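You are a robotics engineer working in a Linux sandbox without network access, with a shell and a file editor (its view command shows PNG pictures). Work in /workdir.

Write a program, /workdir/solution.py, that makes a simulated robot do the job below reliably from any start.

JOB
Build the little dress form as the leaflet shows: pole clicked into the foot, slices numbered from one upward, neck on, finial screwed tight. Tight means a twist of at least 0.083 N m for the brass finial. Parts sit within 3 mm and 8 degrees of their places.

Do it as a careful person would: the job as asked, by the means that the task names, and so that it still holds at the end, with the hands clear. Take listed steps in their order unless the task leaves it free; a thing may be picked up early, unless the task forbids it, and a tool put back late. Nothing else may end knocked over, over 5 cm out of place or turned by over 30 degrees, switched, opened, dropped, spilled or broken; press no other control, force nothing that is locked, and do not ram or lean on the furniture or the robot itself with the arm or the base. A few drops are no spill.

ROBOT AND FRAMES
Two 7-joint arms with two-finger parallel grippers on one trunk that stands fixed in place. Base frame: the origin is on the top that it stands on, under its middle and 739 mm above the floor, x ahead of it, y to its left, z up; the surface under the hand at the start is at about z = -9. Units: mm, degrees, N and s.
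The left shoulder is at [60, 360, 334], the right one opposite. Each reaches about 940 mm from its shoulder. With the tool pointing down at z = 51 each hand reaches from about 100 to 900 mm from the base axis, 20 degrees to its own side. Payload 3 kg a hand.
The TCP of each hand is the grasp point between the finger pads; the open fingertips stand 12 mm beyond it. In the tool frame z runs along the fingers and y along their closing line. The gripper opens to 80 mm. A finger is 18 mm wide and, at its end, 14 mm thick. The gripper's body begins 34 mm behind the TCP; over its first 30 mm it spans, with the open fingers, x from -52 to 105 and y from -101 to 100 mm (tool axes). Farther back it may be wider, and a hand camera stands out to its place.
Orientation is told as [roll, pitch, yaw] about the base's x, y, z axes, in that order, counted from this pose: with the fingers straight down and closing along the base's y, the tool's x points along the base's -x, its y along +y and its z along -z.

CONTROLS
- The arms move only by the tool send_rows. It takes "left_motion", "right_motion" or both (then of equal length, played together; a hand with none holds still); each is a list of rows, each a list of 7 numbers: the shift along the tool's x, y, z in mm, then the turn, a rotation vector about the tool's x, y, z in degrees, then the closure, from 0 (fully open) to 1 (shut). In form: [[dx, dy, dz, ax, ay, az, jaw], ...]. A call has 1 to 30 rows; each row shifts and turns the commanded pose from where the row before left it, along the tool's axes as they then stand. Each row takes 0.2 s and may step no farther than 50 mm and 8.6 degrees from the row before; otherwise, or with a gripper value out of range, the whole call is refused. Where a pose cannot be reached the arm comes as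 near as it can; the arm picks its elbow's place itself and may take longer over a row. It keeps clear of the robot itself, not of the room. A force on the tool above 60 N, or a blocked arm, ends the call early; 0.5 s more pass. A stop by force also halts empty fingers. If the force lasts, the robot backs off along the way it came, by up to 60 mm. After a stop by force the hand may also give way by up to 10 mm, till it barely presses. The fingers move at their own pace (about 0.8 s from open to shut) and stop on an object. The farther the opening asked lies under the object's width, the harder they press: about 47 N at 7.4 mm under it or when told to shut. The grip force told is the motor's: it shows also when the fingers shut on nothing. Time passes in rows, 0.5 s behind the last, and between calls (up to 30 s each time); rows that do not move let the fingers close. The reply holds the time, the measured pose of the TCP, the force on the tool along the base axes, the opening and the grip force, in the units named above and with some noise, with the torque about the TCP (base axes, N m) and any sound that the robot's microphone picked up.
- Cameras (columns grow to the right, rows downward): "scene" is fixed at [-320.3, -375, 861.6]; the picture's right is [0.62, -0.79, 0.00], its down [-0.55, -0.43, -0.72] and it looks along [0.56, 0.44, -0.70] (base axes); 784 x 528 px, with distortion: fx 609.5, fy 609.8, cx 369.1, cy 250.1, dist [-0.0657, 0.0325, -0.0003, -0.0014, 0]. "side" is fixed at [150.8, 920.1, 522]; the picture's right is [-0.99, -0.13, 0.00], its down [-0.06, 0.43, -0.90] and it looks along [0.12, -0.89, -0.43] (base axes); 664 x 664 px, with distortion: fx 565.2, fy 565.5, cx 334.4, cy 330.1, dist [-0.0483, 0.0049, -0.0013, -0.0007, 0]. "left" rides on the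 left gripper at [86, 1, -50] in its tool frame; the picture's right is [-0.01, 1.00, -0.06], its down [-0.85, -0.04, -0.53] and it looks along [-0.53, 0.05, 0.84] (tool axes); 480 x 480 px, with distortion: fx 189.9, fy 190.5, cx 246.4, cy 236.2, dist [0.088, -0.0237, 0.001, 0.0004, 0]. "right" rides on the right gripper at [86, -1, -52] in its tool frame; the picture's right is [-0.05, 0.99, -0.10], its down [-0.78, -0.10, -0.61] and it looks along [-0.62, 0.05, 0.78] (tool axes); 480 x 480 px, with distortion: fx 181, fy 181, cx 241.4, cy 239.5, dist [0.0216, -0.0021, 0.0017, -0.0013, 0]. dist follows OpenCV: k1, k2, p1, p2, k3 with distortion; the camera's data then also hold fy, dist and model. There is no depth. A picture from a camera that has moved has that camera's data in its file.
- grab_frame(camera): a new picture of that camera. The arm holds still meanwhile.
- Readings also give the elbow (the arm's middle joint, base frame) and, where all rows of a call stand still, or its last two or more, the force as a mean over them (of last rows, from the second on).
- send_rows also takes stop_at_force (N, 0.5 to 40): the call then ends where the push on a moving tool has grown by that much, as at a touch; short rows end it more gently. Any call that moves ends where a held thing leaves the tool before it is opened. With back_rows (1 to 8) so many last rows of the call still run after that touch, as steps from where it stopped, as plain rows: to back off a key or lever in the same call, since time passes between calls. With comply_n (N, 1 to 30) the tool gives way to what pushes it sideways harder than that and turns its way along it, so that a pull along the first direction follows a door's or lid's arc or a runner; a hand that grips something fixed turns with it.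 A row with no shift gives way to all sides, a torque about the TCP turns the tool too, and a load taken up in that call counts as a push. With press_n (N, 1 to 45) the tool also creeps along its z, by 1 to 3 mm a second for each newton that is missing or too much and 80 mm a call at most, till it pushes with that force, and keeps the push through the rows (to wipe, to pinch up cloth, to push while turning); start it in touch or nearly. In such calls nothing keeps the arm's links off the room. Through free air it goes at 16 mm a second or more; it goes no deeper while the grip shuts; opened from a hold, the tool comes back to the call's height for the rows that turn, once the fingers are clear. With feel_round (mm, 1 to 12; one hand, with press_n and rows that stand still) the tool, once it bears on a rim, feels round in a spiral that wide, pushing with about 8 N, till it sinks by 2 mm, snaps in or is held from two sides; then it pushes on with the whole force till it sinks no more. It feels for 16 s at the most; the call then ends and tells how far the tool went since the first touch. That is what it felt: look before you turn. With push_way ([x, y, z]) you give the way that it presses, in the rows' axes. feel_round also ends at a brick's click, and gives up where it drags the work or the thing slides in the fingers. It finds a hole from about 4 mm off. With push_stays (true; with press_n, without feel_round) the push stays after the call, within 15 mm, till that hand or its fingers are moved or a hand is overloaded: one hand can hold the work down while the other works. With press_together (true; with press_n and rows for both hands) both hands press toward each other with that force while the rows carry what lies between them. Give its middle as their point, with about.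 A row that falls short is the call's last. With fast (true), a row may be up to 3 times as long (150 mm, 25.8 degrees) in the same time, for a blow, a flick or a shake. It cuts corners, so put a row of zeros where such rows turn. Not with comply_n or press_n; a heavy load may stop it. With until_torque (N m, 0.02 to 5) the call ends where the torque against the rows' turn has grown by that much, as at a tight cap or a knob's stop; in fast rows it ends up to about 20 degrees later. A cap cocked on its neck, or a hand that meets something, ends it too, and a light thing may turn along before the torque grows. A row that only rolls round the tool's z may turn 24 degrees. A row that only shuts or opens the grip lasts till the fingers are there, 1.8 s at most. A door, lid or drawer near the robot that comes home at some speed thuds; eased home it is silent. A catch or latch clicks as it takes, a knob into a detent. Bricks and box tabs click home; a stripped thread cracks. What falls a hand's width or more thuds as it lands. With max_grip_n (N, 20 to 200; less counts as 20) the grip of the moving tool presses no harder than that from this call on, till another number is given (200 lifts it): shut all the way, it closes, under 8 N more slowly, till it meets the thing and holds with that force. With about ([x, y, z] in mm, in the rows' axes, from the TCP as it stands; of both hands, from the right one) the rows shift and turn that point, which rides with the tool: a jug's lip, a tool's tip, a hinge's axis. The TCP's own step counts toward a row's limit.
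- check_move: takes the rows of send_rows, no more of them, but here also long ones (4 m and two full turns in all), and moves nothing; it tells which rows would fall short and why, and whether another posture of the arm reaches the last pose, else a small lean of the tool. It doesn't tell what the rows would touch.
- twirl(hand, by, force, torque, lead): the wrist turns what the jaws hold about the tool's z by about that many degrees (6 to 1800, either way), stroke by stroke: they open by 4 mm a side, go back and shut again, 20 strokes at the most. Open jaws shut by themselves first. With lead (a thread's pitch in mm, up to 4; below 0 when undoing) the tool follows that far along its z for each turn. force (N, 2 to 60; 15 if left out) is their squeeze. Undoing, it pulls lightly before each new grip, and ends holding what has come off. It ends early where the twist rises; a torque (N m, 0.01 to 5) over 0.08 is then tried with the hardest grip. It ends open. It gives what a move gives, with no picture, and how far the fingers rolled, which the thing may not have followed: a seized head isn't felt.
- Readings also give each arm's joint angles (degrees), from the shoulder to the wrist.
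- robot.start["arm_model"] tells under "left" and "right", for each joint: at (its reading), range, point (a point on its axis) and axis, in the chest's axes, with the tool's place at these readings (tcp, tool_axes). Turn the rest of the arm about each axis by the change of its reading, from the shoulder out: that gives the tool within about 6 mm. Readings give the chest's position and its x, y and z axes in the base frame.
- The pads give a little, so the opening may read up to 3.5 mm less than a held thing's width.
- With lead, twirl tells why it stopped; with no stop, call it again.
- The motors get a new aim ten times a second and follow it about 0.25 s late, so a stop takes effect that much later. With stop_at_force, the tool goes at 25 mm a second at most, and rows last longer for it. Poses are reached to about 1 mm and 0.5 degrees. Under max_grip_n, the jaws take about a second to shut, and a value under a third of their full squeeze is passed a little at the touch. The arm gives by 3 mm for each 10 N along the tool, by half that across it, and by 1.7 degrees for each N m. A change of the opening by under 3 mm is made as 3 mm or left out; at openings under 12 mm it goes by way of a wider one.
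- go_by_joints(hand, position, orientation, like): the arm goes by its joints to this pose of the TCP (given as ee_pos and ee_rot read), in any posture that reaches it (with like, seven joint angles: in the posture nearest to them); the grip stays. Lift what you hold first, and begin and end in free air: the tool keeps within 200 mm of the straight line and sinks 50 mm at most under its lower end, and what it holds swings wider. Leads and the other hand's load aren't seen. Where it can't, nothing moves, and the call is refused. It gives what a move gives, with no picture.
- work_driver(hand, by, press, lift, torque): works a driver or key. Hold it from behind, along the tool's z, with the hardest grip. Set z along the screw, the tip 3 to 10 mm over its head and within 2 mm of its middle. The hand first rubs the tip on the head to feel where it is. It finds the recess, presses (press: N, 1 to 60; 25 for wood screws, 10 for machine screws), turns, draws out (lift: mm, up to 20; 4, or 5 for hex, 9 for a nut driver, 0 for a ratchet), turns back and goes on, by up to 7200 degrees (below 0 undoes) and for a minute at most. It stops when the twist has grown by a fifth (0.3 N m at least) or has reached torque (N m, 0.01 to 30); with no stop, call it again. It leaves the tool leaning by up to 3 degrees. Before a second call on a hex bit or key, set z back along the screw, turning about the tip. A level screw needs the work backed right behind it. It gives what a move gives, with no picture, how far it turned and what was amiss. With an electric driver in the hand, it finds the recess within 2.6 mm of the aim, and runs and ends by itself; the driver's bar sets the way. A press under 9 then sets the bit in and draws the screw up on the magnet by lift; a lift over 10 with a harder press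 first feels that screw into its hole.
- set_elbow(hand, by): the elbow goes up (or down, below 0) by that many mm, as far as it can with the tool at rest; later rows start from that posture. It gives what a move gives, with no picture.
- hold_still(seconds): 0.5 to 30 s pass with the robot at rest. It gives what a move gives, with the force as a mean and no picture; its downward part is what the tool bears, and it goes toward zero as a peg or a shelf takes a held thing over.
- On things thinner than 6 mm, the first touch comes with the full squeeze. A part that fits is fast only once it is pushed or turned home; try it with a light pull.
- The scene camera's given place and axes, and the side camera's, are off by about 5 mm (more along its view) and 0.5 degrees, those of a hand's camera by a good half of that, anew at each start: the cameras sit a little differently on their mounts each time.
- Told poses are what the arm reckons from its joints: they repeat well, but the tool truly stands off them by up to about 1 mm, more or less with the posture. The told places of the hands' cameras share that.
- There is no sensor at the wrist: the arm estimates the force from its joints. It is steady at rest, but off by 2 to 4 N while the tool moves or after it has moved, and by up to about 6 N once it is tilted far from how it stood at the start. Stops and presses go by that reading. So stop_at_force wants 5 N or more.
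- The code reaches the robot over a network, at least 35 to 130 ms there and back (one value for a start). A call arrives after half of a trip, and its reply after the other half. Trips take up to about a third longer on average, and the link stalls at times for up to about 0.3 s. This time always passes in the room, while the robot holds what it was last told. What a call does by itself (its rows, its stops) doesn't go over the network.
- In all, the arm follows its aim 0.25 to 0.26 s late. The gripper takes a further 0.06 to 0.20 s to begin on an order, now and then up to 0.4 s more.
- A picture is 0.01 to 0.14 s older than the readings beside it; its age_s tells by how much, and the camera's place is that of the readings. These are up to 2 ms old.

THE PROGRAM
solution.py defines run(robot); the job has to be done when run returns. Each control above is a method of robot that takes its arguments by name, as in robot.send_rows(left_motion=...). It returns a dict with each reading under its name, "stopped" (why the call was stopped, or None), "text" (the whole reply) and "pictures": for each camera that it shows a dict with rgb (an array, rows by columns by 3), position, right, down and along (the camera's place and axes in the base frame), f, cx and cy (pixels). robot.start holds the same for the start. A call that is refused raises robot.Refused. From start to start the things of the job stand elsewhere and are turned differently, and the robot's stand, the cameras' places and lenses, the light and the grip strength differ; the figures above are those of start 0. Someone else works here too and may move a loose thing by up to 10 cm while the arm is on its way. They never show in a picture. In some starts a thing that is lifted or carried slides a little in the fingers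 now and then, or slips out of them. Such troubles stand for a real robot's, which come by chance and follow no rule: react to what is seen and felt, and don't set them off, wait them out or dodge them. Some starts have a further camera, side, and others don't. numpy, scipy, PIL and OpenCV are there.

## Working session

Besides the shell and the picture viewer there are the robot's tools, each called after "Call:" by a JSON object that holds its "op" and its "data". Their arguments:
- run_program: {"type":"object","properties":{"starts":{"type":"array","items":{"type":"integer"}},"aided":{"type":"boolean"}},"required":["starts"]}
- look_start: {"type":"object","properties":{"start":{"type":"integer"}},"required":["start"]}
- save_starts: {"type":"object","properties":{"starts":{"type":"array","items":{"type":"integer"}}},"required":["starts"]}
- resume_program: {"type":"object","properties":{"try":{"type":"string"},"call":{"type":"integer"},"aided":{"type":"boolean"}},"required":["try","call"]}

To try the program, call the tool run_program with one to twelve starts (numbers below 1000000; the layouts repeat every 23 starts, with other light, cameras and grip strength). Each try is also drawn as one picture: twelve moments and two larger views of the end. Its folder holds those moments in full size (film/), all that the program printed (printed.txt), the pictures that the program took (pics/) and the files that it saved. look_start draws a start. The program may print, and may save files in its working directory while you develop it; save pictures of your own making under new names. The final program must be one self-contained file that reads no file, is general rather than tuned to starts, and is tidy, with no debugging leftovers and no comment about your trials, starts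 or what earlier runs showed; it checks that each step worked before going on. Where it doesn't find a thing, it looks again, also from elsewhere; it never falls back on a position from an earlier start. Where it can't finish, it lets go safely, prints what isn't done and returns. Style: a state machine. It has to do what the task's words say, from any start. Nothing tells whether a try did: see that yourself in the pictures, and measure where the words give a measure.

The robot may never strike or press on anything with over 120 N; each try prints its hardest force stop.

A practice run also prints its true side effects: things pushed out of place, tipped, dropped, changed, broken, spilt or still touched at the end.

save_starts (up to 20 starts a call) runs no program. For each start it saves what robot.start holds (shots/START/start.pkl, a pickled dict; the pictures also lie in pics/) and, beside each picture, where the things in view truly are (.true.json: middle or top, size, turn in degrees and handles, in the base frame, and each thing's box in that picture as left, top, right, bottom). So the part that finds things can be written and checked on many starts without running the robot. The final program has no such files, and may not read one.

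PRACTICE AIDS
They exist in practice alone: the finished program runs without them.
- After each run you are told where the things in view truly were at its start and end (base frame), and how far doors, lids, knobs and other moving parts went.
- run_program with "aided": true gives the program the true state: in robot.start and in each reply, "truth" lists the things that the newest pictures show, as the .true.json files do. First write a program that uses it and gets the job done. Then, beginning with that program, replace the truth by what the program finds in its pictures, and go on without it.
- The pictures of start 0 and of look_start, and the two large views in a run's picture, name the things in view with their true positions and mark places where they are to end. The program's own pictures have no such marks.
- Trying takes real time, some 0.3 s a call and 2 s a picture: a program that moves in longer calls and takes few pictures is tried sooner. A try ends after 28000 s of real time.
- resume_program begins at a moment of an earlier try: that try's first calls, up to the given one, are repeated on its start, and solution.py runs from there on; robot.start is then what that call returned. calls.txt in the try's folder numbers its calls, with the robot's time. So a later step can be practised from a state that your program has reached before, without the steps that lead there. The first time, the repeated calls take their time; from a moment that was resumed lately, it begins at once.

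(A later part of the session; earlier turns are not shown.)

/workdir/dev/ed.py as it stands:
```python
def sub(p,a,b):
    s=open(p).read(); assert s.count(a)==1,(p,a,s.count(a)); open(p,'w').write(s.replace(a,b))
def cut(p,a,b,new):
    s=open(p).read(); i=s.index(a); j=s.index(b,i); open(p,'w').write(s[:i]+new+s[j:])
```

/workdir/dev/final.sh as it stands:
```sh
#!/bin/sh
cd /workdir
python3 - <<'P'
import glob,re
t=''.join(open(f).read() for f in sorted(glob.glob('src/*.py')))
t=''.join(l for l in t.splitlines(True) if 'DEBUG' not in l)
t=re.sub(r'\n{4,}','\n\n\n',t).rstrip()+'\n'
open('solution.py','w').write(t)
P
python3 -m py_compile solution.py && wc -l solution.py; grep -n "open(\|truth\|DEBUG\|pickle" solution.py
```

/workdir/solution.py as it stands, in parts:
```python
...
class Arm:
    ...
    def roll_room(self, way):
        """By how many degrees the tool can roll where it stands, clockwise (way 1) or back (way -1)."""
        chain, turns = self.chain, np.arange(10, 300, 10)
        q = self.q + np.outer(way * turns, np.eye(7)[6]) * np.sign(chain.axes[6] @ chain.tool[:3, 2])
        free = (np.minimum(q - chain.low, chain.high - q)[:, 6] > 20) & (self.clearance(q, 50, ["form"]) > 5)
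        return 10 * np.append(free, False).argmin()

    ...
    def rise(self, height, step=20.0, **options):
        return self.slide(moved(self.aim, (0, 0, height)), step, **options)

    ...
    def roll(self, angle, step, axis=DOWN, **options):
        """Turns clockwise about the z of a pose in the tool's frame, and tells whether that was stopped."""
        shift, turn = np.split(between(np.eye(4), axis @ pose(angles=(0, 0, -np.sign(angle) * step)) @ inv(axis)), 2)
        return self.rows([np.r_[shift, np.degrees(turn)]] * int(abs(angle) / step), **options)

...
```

```bash
cd /workdir && cat src/60_job.py
```

```text
# ---------------------------------------------------------------- the job

class State(Enum):
    SURVEY = auto()    # look the bench over and find everything on it
    FETCH = auto()     # take up the next part
    DRAG = auto()      # draw it into the open, if the fingers cannot get round it
    SET_DOWN = auto()  # lay it on a free spot, so that it can be taken better
    LINE_UP = auto()   # bring it over the form
    LOWER = auto()     # put it into the foot, over the pole or onto the stud
    REGRIP = auto()    # take a new hold of the pole or the finial where it stands on the form
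    CLICK = auto()     # push the pole home
    SCREW = auto()     # run the finial down its thread by one stroke
    TIGHTEN = auto()   # twist it on, and feel whether it is tight
    INSPECT = auto()   # let go, and see that the part sits in its place
    RECOVER = auto()   # get the hand free after a step went wrong
    LEAVE = auto()     # let go and take the hands away
    DONE = auto()


FASTENING = {"pole": State.CLICK, "finial": State.SCREW}

# Slices that narrow upward by so many mm a side squeeze out of a hard grip on their sides, or even out of a light one.
TAPERED, STEEP = 2.5, 6.0

# Where the left hand looks from, as position and roll, pitch and yaw; the right hand mirrors it.
OUTLOOKS = np.array([(400, 300, 250, 0, 0, 60), (340, 60, 240, 0, 20, 0), (380, 300, 240, 0, -20, -90),
                     (380, 40, 230, 0, 35, -90), (340, 140, 250, 0, 15, -180)], float)
FAR_OUTLOOKS = np.array([(220, 150, 200, 0, 35, 0), (210, 110, 190, 0, 20, 50), (480, 430, 230, 0, 25, -90),
                         (300, 480, 220, 0, 30, 0)], float)


class Builder:
    """The state machine. Each state's method does its step, checks it, and names the next state."""

    PATIENCE = 18  # setbacks with one part
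    TIGHT = 0.083  # N m
    DOUBT, CROSSTALK = 0.03, 0.06  # how far a feel of the twist may be off, in N m and in N m for each N of sideways push

    def __init__(self, robot):
        self.link = Link(robot)
        self.arms = [Arm(side, self.link) for side in ("left", "right")]
        self.room = Room([arm.chain.shoulder for arm in self.arms])
        for arm, other in zip(self.arms, self.arms[::-1]):
            arm.room, arm.other = self.room, other
        self.count = self.surveys = 0
        self.setbacks = self.slips = self.balks = 0  # with the present part
        self.twists = []       # the least twist that the finial can have had, stroke by stroke
        self.tried = []        # the grips used on the present part
        self.fastened = set()  # the parts that were felt to be fast
        self.way = None        # the tool's poses from over the form down onto it
        self.axis = DOWN       # the finial's pose in the tool's frame while it is turned

    @property
    def part(self):
        return ORDER[self.count]

    @property
    def form(self):
        return self.room.things["form"]

    @property
    def slippery(self):
        """Whether the present part, lying face up, is best taken by its bottom edge."""
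        return taper(self.part) > (TAPERED if self.slips else STEEP)

    def run(self, state=State.SURVEY):
        while state is not State.DONE:
            try:
                if self.setbacks > self.PATIENCE and state is not State.RECOVER:
                    state = State.LEAVE
                state = getattr(self, state.name.lower())()
            except (Trouble, self.link.robot.Refused, ArithmeticError, LookupError, ValueError, cv2.error) as trouble:
                print(f"{state.name}: {trouble}")
                self.setbacks += 1
                state = {State.LEAVE: State.DONE, State.RECOVER: State.LEAVE}.get(state, State.RECOVER)
        left = ORDER[self.count:]
        print("Not done: " + ", ".join(map(title, left)) if left else "The dress form is built.")

    def next_part(self):
        self.count, self.tried = self.count + 1, []
        self.setbacks = self.slips = self.balks = 0
        self.form.shape = form_shape(self.count)
        return State.FETCH if self.count < len(ORDER) else State.LEAVE

    def tour(self, outlooks):
        """Pictures of the bench from both hands, from somewhat other places each time."""
        chance, views = np.random.default_rng(self.surveys), []
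        for arm in (self.arm, self.arm.other):
            arm.other.stow()
            if not arm.held:
                arm.set_jaws(80)
            for outlook in outlooks + bool(self.surveys) * chance.uniform(-1, 1, outlooks.shape) * [50, 50, 10, 0, 5, 20]:
                outlook = outlook * [1, arm.outward, 1, 1, 1, arm.outward]
                T = tool_pose(outlook[:3] + 30 * UP * bool(self.count), outlook[3:])
                q, gaps, _ = arm.postures([[T]])
                if gaps[0] > 10:
                    arm.travel(T, q[0, 0])
                    views.append(arm.look(arm.held))
        self.surveys += 1
        return views

    def survey(self):
        if not self.surveys:
            for arm in self.arms:
                arm.rise(max(0, 380 - arm.aim[2, 3]))
        views = self.tour(OUTLOOKS)
        take_stock(views, self.room, self.count)
        body = self.room.things.pop(self.part, None)
        if self.arm.held:
            return State.LINE_UP
        if not (body and body.upright):  # what looks like a tumbled part may be something else
            height = find_mounted(self.part, best_views(views, self.form.world(SEATS[self.part] * UP), 5), self.form)
            if height < 12 and self.part in FASTENING.keys() - self.fastened:
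                return State.REGRIP
            if height < 3:
                return self.next_part()
        if body is None and self.part not in FASTENING:
            body = find_perched(self.part, views, self.room)
        if body is None and self.part != "pole":
            body = find_stray(self.part, views + self.tour(FAR_OUTLOOKS), self.room)
        if body is None:
            raise Trouble(f"{title(self.part)} is neither in its place nor to be seen elsewhere")
        self.room.things[self.part] = body
        return State.FETCH

    def holds(self, body):
        """The kinds of hold for a part, the surest first. One that has just been used twice in vain comes last."""
        holds = [Hold.SIDES, Hold.SNUG] + [Hold.WALL] * (body.name in SLICES)
        if self.slippery and body.upright:
            holds = [Hold.LOW, Hold.WALL, *holds[:2]] if taper(body.name) > STEEP else [Hold.LOW, *holds]
        return sorted(holds, key=lambda hold: [grip.hold for grip in self.tried[-2:]] == [hold] * 2)

    def fetch(self):
        body = self.room.things.get(self.part)
        if body is None:
            return State.SURVEY
        grip = next(filter(None, (choose_grip(self.arms, self.room, body, hold, self.tried) for hold in self.holds(body))), None)
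        if grip is None or self.balks > 1:
            return State.DRAG
        self.arm = arm = grip.arm
        arm.other.stow()
        arm.set_jaws(grip.opening)
        arm.travel(way_down(grip.tool(body))[0], grip.q)
        if not recognise(body, arm.look(), self.room.others(body.name), spread(2, 0.3, 0.5, 3)):
            raise Trouble(f"{title(body.name)} is not where it was")
        free, lifted, down = way_down(grip.tool(body))
        self.tried.append(grip)
        self.balks += 1
        if arm.clearance(arm.chain.follow([arm.q], [down])[0], grip.opening, [body.name])[0] < -3:
            raise Trouble(f"the {arm.side} arm has no room to come down to {title(body.name)}")
        touch = 4.5 * (grip.hold is Hold.WALL)  # a fingertip goes on till it bears in the hole
        if (arm.slide(lifted) or arm.ease_down(moved(down, -touch * UP))) and arm.T[2, 3] > down[2, 3] + 2.5:
            raise Trouble(f"the hand was stopped on the way down to {title(body.name)}")
        self.balks = 0
        gentle = taper(body.name) * body.T[2, 2] > TAPERED and grip.hold in (Hold.SIDES, Hold.SNUG)
        if not arm.clasp(min(body.breadth, grip.opening - 4) - 11, arm.LIGHT if gentle else arm.HARD):
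            raise Trouble(f"the fingers missed {title(body.name)}")
        arm.held = body.at(inv(arm.T) @ body.T)
        if arm.slide(lifted, 10) or arm.slide(free) or not arm.gripping:
            self.slips += 1
            raise Trouble(f"{title(body.name)} did not come up")
        del self.room.things[body.name]
        self.check_load()
        return State.LINE_UP

    def drag(self):
        body, self.balks = self.room.things[self.part], 0
        arm, q, (free, lifted, down, goal) = choose_drag(self.arms, self.room, body)
        self.arm, shift = arm, (goal - down)[:3, 3]
        arm.other.stow()
        arm.set_jaws(0, arm.LIGHT)
        arm.travel(free, q)
        if arm.slide(lifted) or not arm.ease_down(moved(down, -7 * UP)) or abs(arm.T[2, 3] - down[2, 3]) > 5:
            raise Trouble(f"the fingertips did not come down on {title(body.name)}")
        arm.slide(moved(arm.aim, shift), 3, press_n=9, push_way=(-arm.aim[2, :3]).tolist())
        arm.aim = arm.T
        body.T = moved(body.T, (arm.T - down)[:3, 3] * [1, 1, 0])
        self.setbacks += 1
        return State.RECOVER

    def check_load(self):
        """Sees how the part lies in the fingers, and gives the view."""
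        view = self.arm.look()
        held = study_load(self.arm.held, view) if self.arm.gripping else None
        if held is None:
            raise Trouble(f"{title(self.part)} is not in the fingers as it should be")
        self.arm.held = held
        return view

    def line_up(self):
        arm = self.arm
        arm.other.stow()
        ways = mount_ways(arm, self.form, arm.held)
        q, gaps, costs = arm.postures(ways, opening=arm.release)
        costs = strain(gaps, costs) + np.abs(q[:, 0] - arm.q).max(1) / 100
        if np.isinf(costs.min()) or not can_mount(arm.held):
            return State.SET_DOWN
        k = costs.argmin()
        arm.travel(ways[k][0], q[k, 0])
        view = self.check_load()
        if not study_form(self.form, self.count, view, [arm.held.at(view.tool @ arm.held.T), *self.room.others("form")]):
            self.setbacks += 1
            return State.SURVEY
        self.way = mount_ways(arm, self.form, arm.held)[k]
        if turn_between(ways[k][1], self.way[1]) > 12:
            self.setbacks += 1
            return State.LINE_UP
        if arm.slide(moved(self.way[1], 12 * UP)):
            raise Trouble(f"{title(self.part)} did not get over the form")
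        return State.LOWER

    def lower(self):
        """Where the part comes down on a rim, it is lifted a little and tried at spots round about."""
        arm, (_, entry, deep), depth = self.arm, self.way, -1
        rim, inside, beyond = {"pole": (0, 14, 3), "finial": (0, 1, 3)}.get(self.part, (TIP - SHOULDER, 20, 0))
        self.link.sounds = ""
        ring = apply(pose(angles=(0, 0, 30 * self.setbacks)), disc(0.8 + 0.6 * (self.setbacks % 2), 0, 5))
        for shift in np.vstack([np.zeros((2, 3)), ring]):
            arm.slide_exactly(moved(entry, shift + (3 - depth) * UP))
            arm.slide(moved(deep, shift - beyond * UP), 3, stop_at_force=7)
            depth = entry[2, 3] - arm.T[2, 3]
            if DEBUG: print("   lowered %.1f" % depth, shift[:2], "off", (arm.T @ arm.held.T - entry @ arm.held.T)[:2, 3])
            if not arm.gripping or depth < rim - 4:
                break
            if depth > inside:
                self.axis = arm.held.T
                awry = self.part == "pole" and (tilt_of(arm.T) > 12 or not 135 < arm.held.T[2, 3] / arm.held.scale < 150)
                return State.REGRIP if awry else FASTENING.get(self.part, State.INSPECT)
            arm.rise(3)
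        raise Trouble(f"{title(self.part)} did not go onto the form")

    def regrip(self):
        arm, name = self.arm, self.part
        point = self.form.world((SHOULDER + (14.5 if name == "finial" else -15)) * UP)
        if arm.held:
            arm.let_go()
            arm.slide(arm.aim @ pose(-30 * UP))
        if norm(arm.T[:3, 3] - point) < 20 and tilt_of(arm.T) < 6:
            arm.roll(-arm.roll_room(-1), 20)
        else:
            ways = [[tool_pose(point + rise * UP, (0, 0, yaw)) for rise in (50, 0)] for yaw in range(0, 360, 30)]
            arm.other.stow()
            _, k, q = cheapest(arm, ways, np.zeros(len(ways)), 44)
            if k is None:
                self.arm = arm.other
                raise Trouble(f"no room for the {arm.side} hand over the form")
            arm.set_jaws(44)
            arm.travel(ways[k][0], q)
        tool = tool_pose(point, (0, 0, yaw_of(arm.aim @ DOWN)))
        if arm.slide(tool, 5, stop_at_force=7):
            raise Trouble(f"the fingers met something on the way to {title(name)}")
        if not arm.clasp(0, 30 if name == "finial" and len(self.twists) < 20 else arm.HARD):
            raise Trouble(f"the fingers missed {title(name)}")
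        self.axis = DOWN
        return FASTENING[name]

    def click(self):
        arm, rest = self.arm, self.arm.aim
        arm.held = None
        while "snap" not in self.link.sounds and arm.aim[2, 3] > rest[2, 3] - 35:
            missing = 54 - arm.reading("wrist_force")[2]
            if missing < 3 or arm.rise(-min(6, missing / 4), 2):
                break
        pushed = arm.reading("wrist_force")[2]
        arm.slide(moved(rest, (arm.T[2, 3] - rest[2, 3]) * UP), 5)
        if "snap" not in self.link.sounds and pushed < 48:
            raise Trouble("the pole did not click")
        self.fastened.add("pole")
        return State.INSPECT

    def screw(self):
        """A finial that has just felt tight is turned slowly, lest the foot turn along with it."""
        arm, step = self.arm, 3 if self.twists and self.twists[-1] > self.TIGHT else 8
        arm.held = None
        arm.rise(-2)
        arm.roll(min(arm.roll_room(1) - 10, arm.MOST_ROWS * step), step, self.axis, until_torque=0.2)
        return State.TIGHTEN

    def tighten(self):
        """The twist on the finial is the torque that goes when the fingers open. It has to be felt twice."""
        arm = self.arm
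        arm.rise(arm.T[2, 3] - arm.aim[2, 3])
        arm.roll(8, 2, self.axis)
        force, torque = arm.reading("wrist_force"), arm.reading("wrist_torque")
        arm.set_jaws(arm.width + 12)
        doubt = self.DOUBT + self.CROSSTALK * norm((force - arm.reading("wrist_force"))[:2])
        self.twists.append((torque - arm.reading("wrist_torque"))[2] - doubt)
        if DEBUG: print("   twist %.2f/%.2f" % (self.twists[-1] + doubt, doubt), arm.reading("wrist_force"), arm.T[:3, 3], arm.q[6])
        if sum(twist > self.TIGHT for twist in self.twists[-4:]) > 1:
            print(f"The finial has taken a twist of at least {sorted(self.twists[-4:])[-2]:.2f} N m.")
            self.fastened.add("finial")
            return State.INSPECT
        if not len(self.twists) % 25:
            self.setbacks += 3
            raise Trouble("the finial does not get tight")
        arm.rise(6)
        return State.REGRIP

    def inspect(self):
        arm, form = self.arm, self.form
        arm.let_go()
        arm.rise(form.world((TIP + (50 if self.part == "finial" else 34)) * UP)[2] - arm.aim[2, 3])
        if find_mounted(self.part, [arm.look()], form) > 3:
            raise Trouble(f"{title(self.part)} is not to be seen in its place")
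        return self.next_part()

    def set_down(self):
        arm = self.arm
        tool, q = choose_rest(arm, self.room, self.slippery and arm.held.T[2, 2] < 0)
        free, lifted, down = way_down(tool)
        arm.travel(free, q)
        if not arm.slide(lifted, 5, stop_at_force=7):
            arm.ease_down(down)
        body = arm.held.at(down @ arm.held.T)
        arm.let_go()
        arm.slide(moved(lifted, max(0, arm.T[2, 3] - down[2, 3]) * UP))
        arm.slide(free)
        self.setbacks += 1
        return self.refind(body.at(pose([*body.T[:2, 3], self.room.board[2, 3]], (0, 0, yaw_of(body.T)))))

    def refind(self, body):
        """Looks whether a part lies about where the hand left it."""
        view = self.arm.look()
        if body.name in SLICES:
            body.T = read_marks(view, [body.name], body.T, body.scale, 30, span(60, 5))[body.name][1]
            settle(body, [view], self.room)
        if not recognise(body, view, self.room.others(body.name), spread(3, 0.3, 0.5, 5)):
            return State.SURVEY
        self.room.things[body.name] = body
        return State.FETCH

    def recover(self):
        arm = self.arm
        self.link.call("hold_still", seconds=1)
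        if arm.held and arm.gripping:
            self.room.things.pop(self.part, None)
            arm.withdraw(45)
            return State.LINE_UP if self.setbacks % 3 else State.SET_DOWN
        arm.let_go()
        arm.withdraw(40)
        arm.set_jaws(70)
        body = self.room.things.get(self.part)
        return self.refind(body.at(body.T)) if body else State.SURVEY

    def leave(self):
        arm = self.arm
        if arm.held and arm.gripping:
            try:
                self.set_down()
            except Trouble:
                arm.rise(self.room.board[2, 3] - arm.held.at(arm.T @ arm.held.T).outline[:, 2].min(), 5, stop_at_force=6)
        arm.let_go()
        arm.withdraw(40)
        arm.stow()
        arm.other.stow()
        return State.DONE


def run(robot):
    Builder(robot).run()
```

```bash
cd /workdir && cat src/00_head.py src/50_room.py
```

```text
"""Builds the little dress form: foot, pole, eight slices, neck and finial."""
from enum import Enum, auto
from functools import cache, cached_property
from itertools import islice, product
from typing import NamedTuple

import cv2
import numpy as np
from numpy.linalg import inv, norm
from scipy.optimize import linear_sum_assignment
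from scipy.sparse.csgraph import dijkstra
from scipy.spatial import ConvexHull
from scipy.spatial.distance import cdist
from scipy.spatial.transform import Rotation


# ---------------------------------------------------------------- the room and the ways through it

class Trouble(Exception):
    """A step did not go as it should."""


def block(name, xs, ys, zs, T=np.eye(4)):
    return Body(name, Shape([Solid(corners(xs, ys, zs))]), T)


class Room:
    """What is known of everything that the arms have to keep clear of."""

    GIVE = 3.0  # surfaces count as this much lower, so that fingertips may come down close to them

    def __init__(self, shoulders):
        self.things = {}
        self.table, self.board, self.scale = 0.0, None, 1.0
        self.plates = [(shoulder + [-30, 0, -333], (132, 98)) for shoulder in shoulders]
        post = Shape([Solid(disc(55, -20, 16), disc(52, 64, 16)),
                      Solid(corners([-115, 66], [-28, 28], [86, 101]), disc(32, 64, 16)),
                      Solid(disc(20, 100, 16), disc(20, 700, 16) - [150, 0, 0])])
        base = Shape([Solid(disc(109, -333, 32), disc(109, -183, 32), disc(78, -151, 32))])
        self.stand = [Body("stand", post, np.eye(4))] + [Body("stand", base, pose(shoulder)) for shoulder in shoulders] + [
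            block("plate", [-a, a], [-b, b], [-20, -self.GIVE], pose(top)) for top, (a, b) in self.plates]
        self.around = [block("bench", [100, 800], [-700, 700], [-20, 195]),
                       Body("bench", Shape([Solid(corners([500, 800], [-700, 700], [195]),
                                                  corners([550, 800], [-700, 700], [275]))]), np.eye(4)),
                       block("wall", [-800, 800], [-900, -490], [-20, 1200]),
                       block("shelf", [330, 900], [-900, 900], [790, 1200])]

    def furnish(self, board, scale):
        """Sets the table, the walls and the shelf by the work board. Its x points away from the robot."""
        self.board, self.scale, self.table = board, scale, board[2, 3] - BOARD[2] * scale
        depth, length = BOARD[:2] * scale
        self.around = [block("table", [-900, 900], [-1200, 1200], [-200, -BOARD[2] * scale - self.GIVE], board),
                       block("board", [-depth, depth], [-length, length], [-20, -self.GIVE], board),
                       block("wall", [-900, 900], [-1200, -635], [-20, 1200], board),
                       block("wall", [350, 900], [-1200, 1200], [-20, 1200], board),
                       block("shelf", [20, 900], [-1200, 1200], [795, 1200], board)]

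    def others(self, name):
        return [body for other, body in self.things.items() if other != name]

    def over_board(self, points, rim):
        return (np.abs(apply(inv(self.board), points)[..., :2]) < BOARD[:2] * self.scale + rim).all(-1)

    def near_board(self, points, rim):
        """Those of the points that lie on the board or within a rim round it, and not inside the robot."""
        outside = np.all([body.gap(points + 30 * UP) > -10 for body in self.stand if body.name == "stand"], 0)
        return points[self.over_board(points, rim) & outside]

    def floor(self, points, rim=3.0):
        """The height of the table, board or plate under each point, their rims taken so much farther out."""
        heights = np.full(points.shape[:-1], self.table)
        heights[self.over_board(points, rim)] = self.board[2, 3]
        for top, size in self.plates:
            heights[(np.abs(points - top)[..., :2] < np.add(size, rim)).all(-1)] = top[2]
        return heights

    def gaps(self, middles, radii, skip=()):
        """The least gap between each set of balls and the room."""
        bodies = self.stand + self.around + [body for name, body in self.things.items() if name not in skip]
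        return np.min([body.gap(middles, radii).min(-1) for body in bodies], 0)


class Arm:
    """One arm: its readings, its moves, and the planning of them."""

    MARGIN = 16.0
    MOST_ROWS = 30  # in one call
    LIGHT, HARD = 20, 200  # limits of the squeeze, in N
    SWIVELS = (0, 20, -20, 40, -40, 60, -60)

    def __init__(self, side, link):
        self.side, self.link = side, link
        self.outward = 1 if side == "left" else -1
        start = link.readings
        chest = pose(start["chest position"])
        chest[:3, :3] = np.transpose(start["chest axes"])
        self.chain = Chain(start["arm_model"][side], chest)
        self.eye = Eye(start["pictures"][side], self.T)
        self.palm = palm_balls(self.eye.mount[:3, 3])
        self.aim, self.opening = self.T, 80.0
        self.held = None  # the body in the fingers, with its pose in the tool's frame
        self.room = self.other = None
        self.refused = []  # postures to which no way has been found
        self.park = tool_pose((480, 350 * self.outward, 450))
        self.park_q = self.chain.solve([self.park])[0][0]

    def reading(self, name):
        return np.array(self.link.readings[f"{self.side}_{name}"], float)

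    @property
    def T(self):
        return tool_pose(self.reading("ee_pos"), self.reading("ee_rot"))

    @property
    def q(self):
        return self.reading("joint angles")

    @property
    def width(self):
        return float(self.reading("width"))

    @property
    def gripping(self):
        return self.width > 6 and self.reading("finger_force") > 5

    @property
    def release(self):
        """The opening at which the fingers are clear of what they grip."""
        return min(80, self.width + (6 if self.held and by_wall(self.held) else 14))

    @property
    def stowed(self):
        return np.abs(self.q - self.park_q).max() < 10

    # planning

    def reluctance(self, body):
        """What it costs to use this arm rather than the other one."""
        return 1.5 * self.stowed + (body.T[1, 3] * self.outward < 0)

    def hand(self, opening=None):
        """Balls that cover the hand as it is, with its load, or else bare at a given opening."""
        groups = [finger_balls(self.width if opening is None else opening), self.palm]
        if self.held and opening is None:
            core = row_of(*self.held.world(np.outer([6, self.held.shape.height - 6], UP)), 12)
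            groups.append(balls((self.held.outline, 0), (core, 5)))
        return np.vstack(groups)

    def hand_gaps(self, tools, opening, skip=()):
        """The least gap between the bare hand and the room, for each tool pose."""
        hand = self.hand(opening)
        return self.room.gaps(apply_each(tools, hand[:, :3]), hand[:, 3], skip)

    def clearance(self, q, opening=None, skip=(), other_q=None):
        """The least gap between this arm and anything else, itself included, for each posture."""
        middles, radii, links = self.chain.cover(q, self.hand(opening))
        moving = links >= 2
        gaps = self.room.gaps(middles[:, moving], (radii + 8 * (links < 6))[moving], skip)
        other_q = self.other.q if other_q is None else other_q
        theirs, sizes, _ = self.other.chain.cover(other_q[None], HAND_ROUGH)
        apart = cdist(middles.reshape(-1, 3), theirs[0]).reshape(len(q), len(radii), -1) - radii[:, None] - sizes
        far, near = links >= 5, links <= 1
        own = norm(middles[:, far, None] - middles[:, None, near], axis=-1) - radii[far, None] - radii[near]
        return np.min([gaps, apart.min((1, 2)) - ROBOT_GAP, own.min((1, 2)) - ROBOT_GAP], 0)

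    def postures(self, paths, **options):
        """For each path of tool poses: the best posture at each pose, its least clearance, and the cost of the swivel.

        The arm comes to the first pose by its joints, and goes on from there in rows.
        """
        paths = np.asarray(paths)
        best = np.zeros((*paths.shape[:2], 7)), np.full(len(paths), -99.0), np.zeros(len(paths))
        merit = np.full(len(paths), -99.0)
        for swivel in self.SWIVELS:
            cost = abs(swivel) / 8
            todo = np.flatnonzero(merit < self.MARGIN + 4 - cost)
            if not len(todo):
                break
            steps = [self.chain.solve(paths[todo, 0], swivel)]
            for goals in paths[todo, 1:].swapaxes(0, 1):
                steps.append(self.chain.follow(steps[-1][0], goals))
            q, spare = np.stack([step[0] for step in steps], 1), np.min([step[1] for step in steps], 0)
            good = spare > 1.5
            for refused in self.refused:
                good &= (np.abs(q - refused)[..., 1:6].max(2) > 10).all(1)
            if good.any():
                todo, q, spare = todo[good], q[good], spare[good]
                gaps = self.clearance(q.reshape(-1, 7), **options).reshape(len(todo), -1).min(1)
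                worth = np.minimum(gaps, self.MARGIN + 4) - cost - np.maximum(8 - spare, 0)
                better = worth > merit[todo]
                merit[todo[better]] = worth[better]
                for store, values in zip(best, (q, gaps, np.full(len(todo), cost))):
                    store[todo[better]] = values[better]
        return best

    def roll_room(self, way):
        """By how many degrees the tool can roll where it stands, clockwise (way 1) or back (way -1)."""
        chain, turns = self.chain, np.arange(10, 300, 10)
        q = self.q + np.outer(way * turns, np.eye(7)[6]) * np.sign(chain.axes[6] @ chain.tool[:3, 2])
        free = (np.minimum(q - chain.low, chain.high - q)[:, 6] > 20) & (self.clearance(q, 50, ["form"]) > 5)
        return 10 * np.append(free, False).argmin()

    def stations(self, ends, breadth):
        """Clear postures over and around two end postures; a greater breadth gives more, and more varied ones."""
        chance, poses = np.random.default_rng(breadth), []
        for T in self.chain.forward(ends):
            inward, yaw = np.array([340 - T[0, 3], -T[1, 3], 0]), yaw_of(T @ DOWN)
            for rise, share in product((0, 50, 110, 180, 260), (0, 0.3, 0.65)):
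                if rise or share:
                    poses.append(moved(T if rise < 100 else tool_pose(T[:3, 3], (0, 0, yaw)), share * inward + [0, 0, rise]))
            for _ in range(40 * breadth):
                shift = chance.normal(0, 60, 3) + chance.random() * inward + [0, 0, chance.uniform(0, 260)]
                poses.append(tool_pose(T[:3, 3] + shift, (0, 0, yaw + chance.normal(0, 40))))
                poses.append(moved(T, chance.normal(0, 35, 3) + [0, 0, 30]))
        q, gaps, _ = self.postures(np.array([T for T in poses if T[2, 3] < 480])[:, None])
        return q[gaps > self.MARGIN, 0]

    def route(self, goal, barred, breadth=0):
        """Postures that lead from here to a goal posture with straight joint moves between them; None if there are none."""
        ends = np.array([self.q, goal])
        nodes = np.vstack([ends, self.stations(ends, breadth)])
        slack = np.minimum(self.clearance(nodes) - 3, self.MARGIN)
        costs = 25 + norm((nodes[:, None] - nodes) * [1, 1, 0.5, 1, 0.3, 0.3, 0.3], axis=-1)
        for a, b in barred:
            costs[np.ix_(np.abs(nodes - a).max(1) < 6, np.abs(nodes - b).max(1) < 6)] = np.inf
        checked = set()
        while len(checked) < 400:
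            lengths, before = dijkstra(costs, indices=0, return_predecessors=True)
            if np.isinf(lengths[1]):
                break
            path = [1]
            while path[0]:
                path.insert(0, before[path[0]])
            hops = set(zip(path, path[1:])) - checked
            if not hops:
                return nodes[path[1:]]
            for a, b in hops:
                share = np.linspace(0, 1, int(costs[a, b] / 2.5))
                least = np.minimum(slack[a] + 25 * share, slack[b] + 25 * (1 - share)).clip(max=self.MARGIN - 3)
                if (self.clearance(nodes[a] + share[:, None] * (nodes[b] - nodes[a])) < least).any():
                    costs[a, b] = np.inf
                checked.add((a, b))
        return self.route(goal, barred, breadth + 1) if breadth < 2 else None

    # moving

    def travel(self, T, q=None):
        """Goes through free air to a tool pose."""
        if q is None:
            q, gaps, _ = self.postures([[T]])
            if gaps[0] < 3:
                raise Trouble(f"no room for the {self.side} arm")
            q = q[0, 0]
        barred = []
        while len(barred) < 8 and (way := self.route(q, barred)) is not None:
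            for node, goal in zip(way, [*self.chain.forward(way)[:-1], T]):
                angles = Rotation.from_matrix((goal @ DOWN)[:3, :3]).as_euler("xyz", degrees=True)
                try:
                    reply = self.link.call("go_by_joints", hand=self.side, position=goal[:3, 3].tolist(),
                                           orientation=angles.tolist(), like=node.tolist())
                except self.link.robot.Refused:
                    barred.append((self.q, node))
                    break
                self.aim = self.T if reply["stopped"] else goal
                if reply["stopped"]:
                    raise Trouble(f"the {self.side} arm was stopped on its way: {reply['stopped']}")
            else:
                return
        self.refused.append(q)
        raise Trouble(f"no clear way for the {self.side} arm")

    def rows(self, rows, **options):
        """Sends rows of shift and turn at the present opening, and tells whether they were stopped or fell short."""
        jaw = 1 - self.opening / 80
        for first in range(0, len(rows), self.MOST_ROWS):
            motion = [[*map(float, row), jaw] for row in rows[first:first + self.MOST_ROWS]]
            reply = self.link.call("send_rows", **{f"{self.side}_motion": motion}, **options)
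            if reply["stopped"] or "out of reach" in reply["text"]:
                self.aim = self.T
                return True
            for row in motion:
                self.aim = self.aim @ nudge(np.r_[row[:3], np.radians(row[3:6])])
        return False

    def slide(self, T, step=20.0, **options):
        """Goes straight to a tool pose, and tells whether it was stopped on the way."""
        shift, turn = np.split(between(self.aim, T), 2)
        count = int(max(norm(shift) / step, np.degrees(norm(turn)) / 6)) + 1
        turned = Rotation.from_rotvec(np.arange(count)[:, None] * turn / count)
        return self.rows(np.c_[turned.inv().apply(shift / count), np.tile(np.degrees(turn) / count, (count, 1))], **options)

    def ease_down(self, T):
        """Comes down to a tool pose, slowly at the last, and tells whether it met something."""
        return self.slide(moved(T, 5 * UP), 5, stop_at_force=7) or self.slide(T, 1.5, stop_at_force=7)

    def rise(self, height, step=20.0, **options):
        return self.slide(moved(self.aim, (0, 0, height)), step, **options)

    def withdraw(self, height):
        """Goes up, unless the hand is over everything already."""
        if self.aim[2, 3] < 260:
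            self.rise(height)

    def slide_exactly(self, T):
        """Goes straight to a tool pose, and tries again while the readings put the tool or its load beside it."""
        point = self.held.T if self.held else np.eye(4)
        self.slide(T)
        for _ in range(2):
            if flat_gap(self.T @ point, T @ point) > 0.6:
                self.rise(3)
                self.slide(T)

    def roll(self, angle, step, axis=DOWN, **options):
        """Turns clockwise about the z of a pose in the tool's frame, and tells whether that was stopped."""
        shift, turn = np.split(between(np.eye(4), axis @ pose(angles=(0, 0, -np.sign(angle) * step)) @ inv(axis)), 2)
        return self.rows([np.r_[shift, np.degrees(turn)]] * int(abs(angle) / step), **options)

    def stow(self):
        if not self.stowed:
            self.travel(self.park, self.park_q)

    def set_jaws(self, opening, squeeze=HARD):
        self.opening = float(np.clip(opening, 0, 80))
        self.rows(np.zeros((3, 6)), max_grip_n=squeeze)

    def clasp(self, opening, squeeze):
        """Shuts the fingers lightly, and harder only once they have met something. Tells whether they have."""
        self.set_jaws(opening, self.LIGHT)
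        if self.gripping and squeeze > self.LIGHT:
            self.set_jaws(opening, squeeze)
        return self.gripping

    def let_go(self):
        if self.gripping:
            self.set_jaws(self.release)
        self.held = None

    def look(self, load=None):
        return View(self.link.robot.grab_frame(camera=self.side)["pictures"][self.side], self.eye, self.width, load)


class Link:
    """The robot, with its newest readings and the sounds that it has heard."""

    def __init__(self, robot):
        self.robot, self.readings, self.sounds = robot, dict(robot.start), ""

    def call(self, control, **arguments):
        reply = getattr(self.robot, control)(**arguments)
        self.readings.update(reply)
        self.sounds += str(reply.get("heard", ""))
        return reply
```

```bash
cd /workdir && python3 - <<'E'
exec(open('dev/ed.py').read())
sub('src/60_job.py','''        """A finial that has just felt tight is turned slowly, lest the foot turn along with it."""
        arm, step = self.arm, 3 if self.twists and self.twists[-1] > self.TIGHT else 8
        arm.held = None
        arm.rise(-2)
        arm.roll(min(arm.roll_room(1) - 10, arm.MOST_ROWS * step), step, self.axis, until_torque=0.2)
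''','''        """A finial that has just felt tight is turned slowly and not far, lest the foot turn along with it."""
        arm = self.arm
        step, stroke = (3, 15) if self.twists and self.twists[-1] > self.TIGHT else (8, 240)
        arm.held = None
        arm.rise(-2)
        arm.roll(min(arm.roll_room(1) - 10, stroke), step, self.axis, until_torque=0.2)
''')
E
dev/final.sh; awk '{ if (length($0) > 130) print FILENAME": "FNR": "length($0) }' solution.py; md5sum solution.py; mkdir -p dev/keep/src_w13a && cp src/*.py dev/keep/src_w13a/ && cp solution.py dev/keep/final_w13a.py; python3 -m pyflakes solution.py 2>&1 | head
```

```text
2072 solution.py
781d7a1b8e3f3bae5d87eb5bf19942b4  solution.py
python3.13: No module named pyflakes
```

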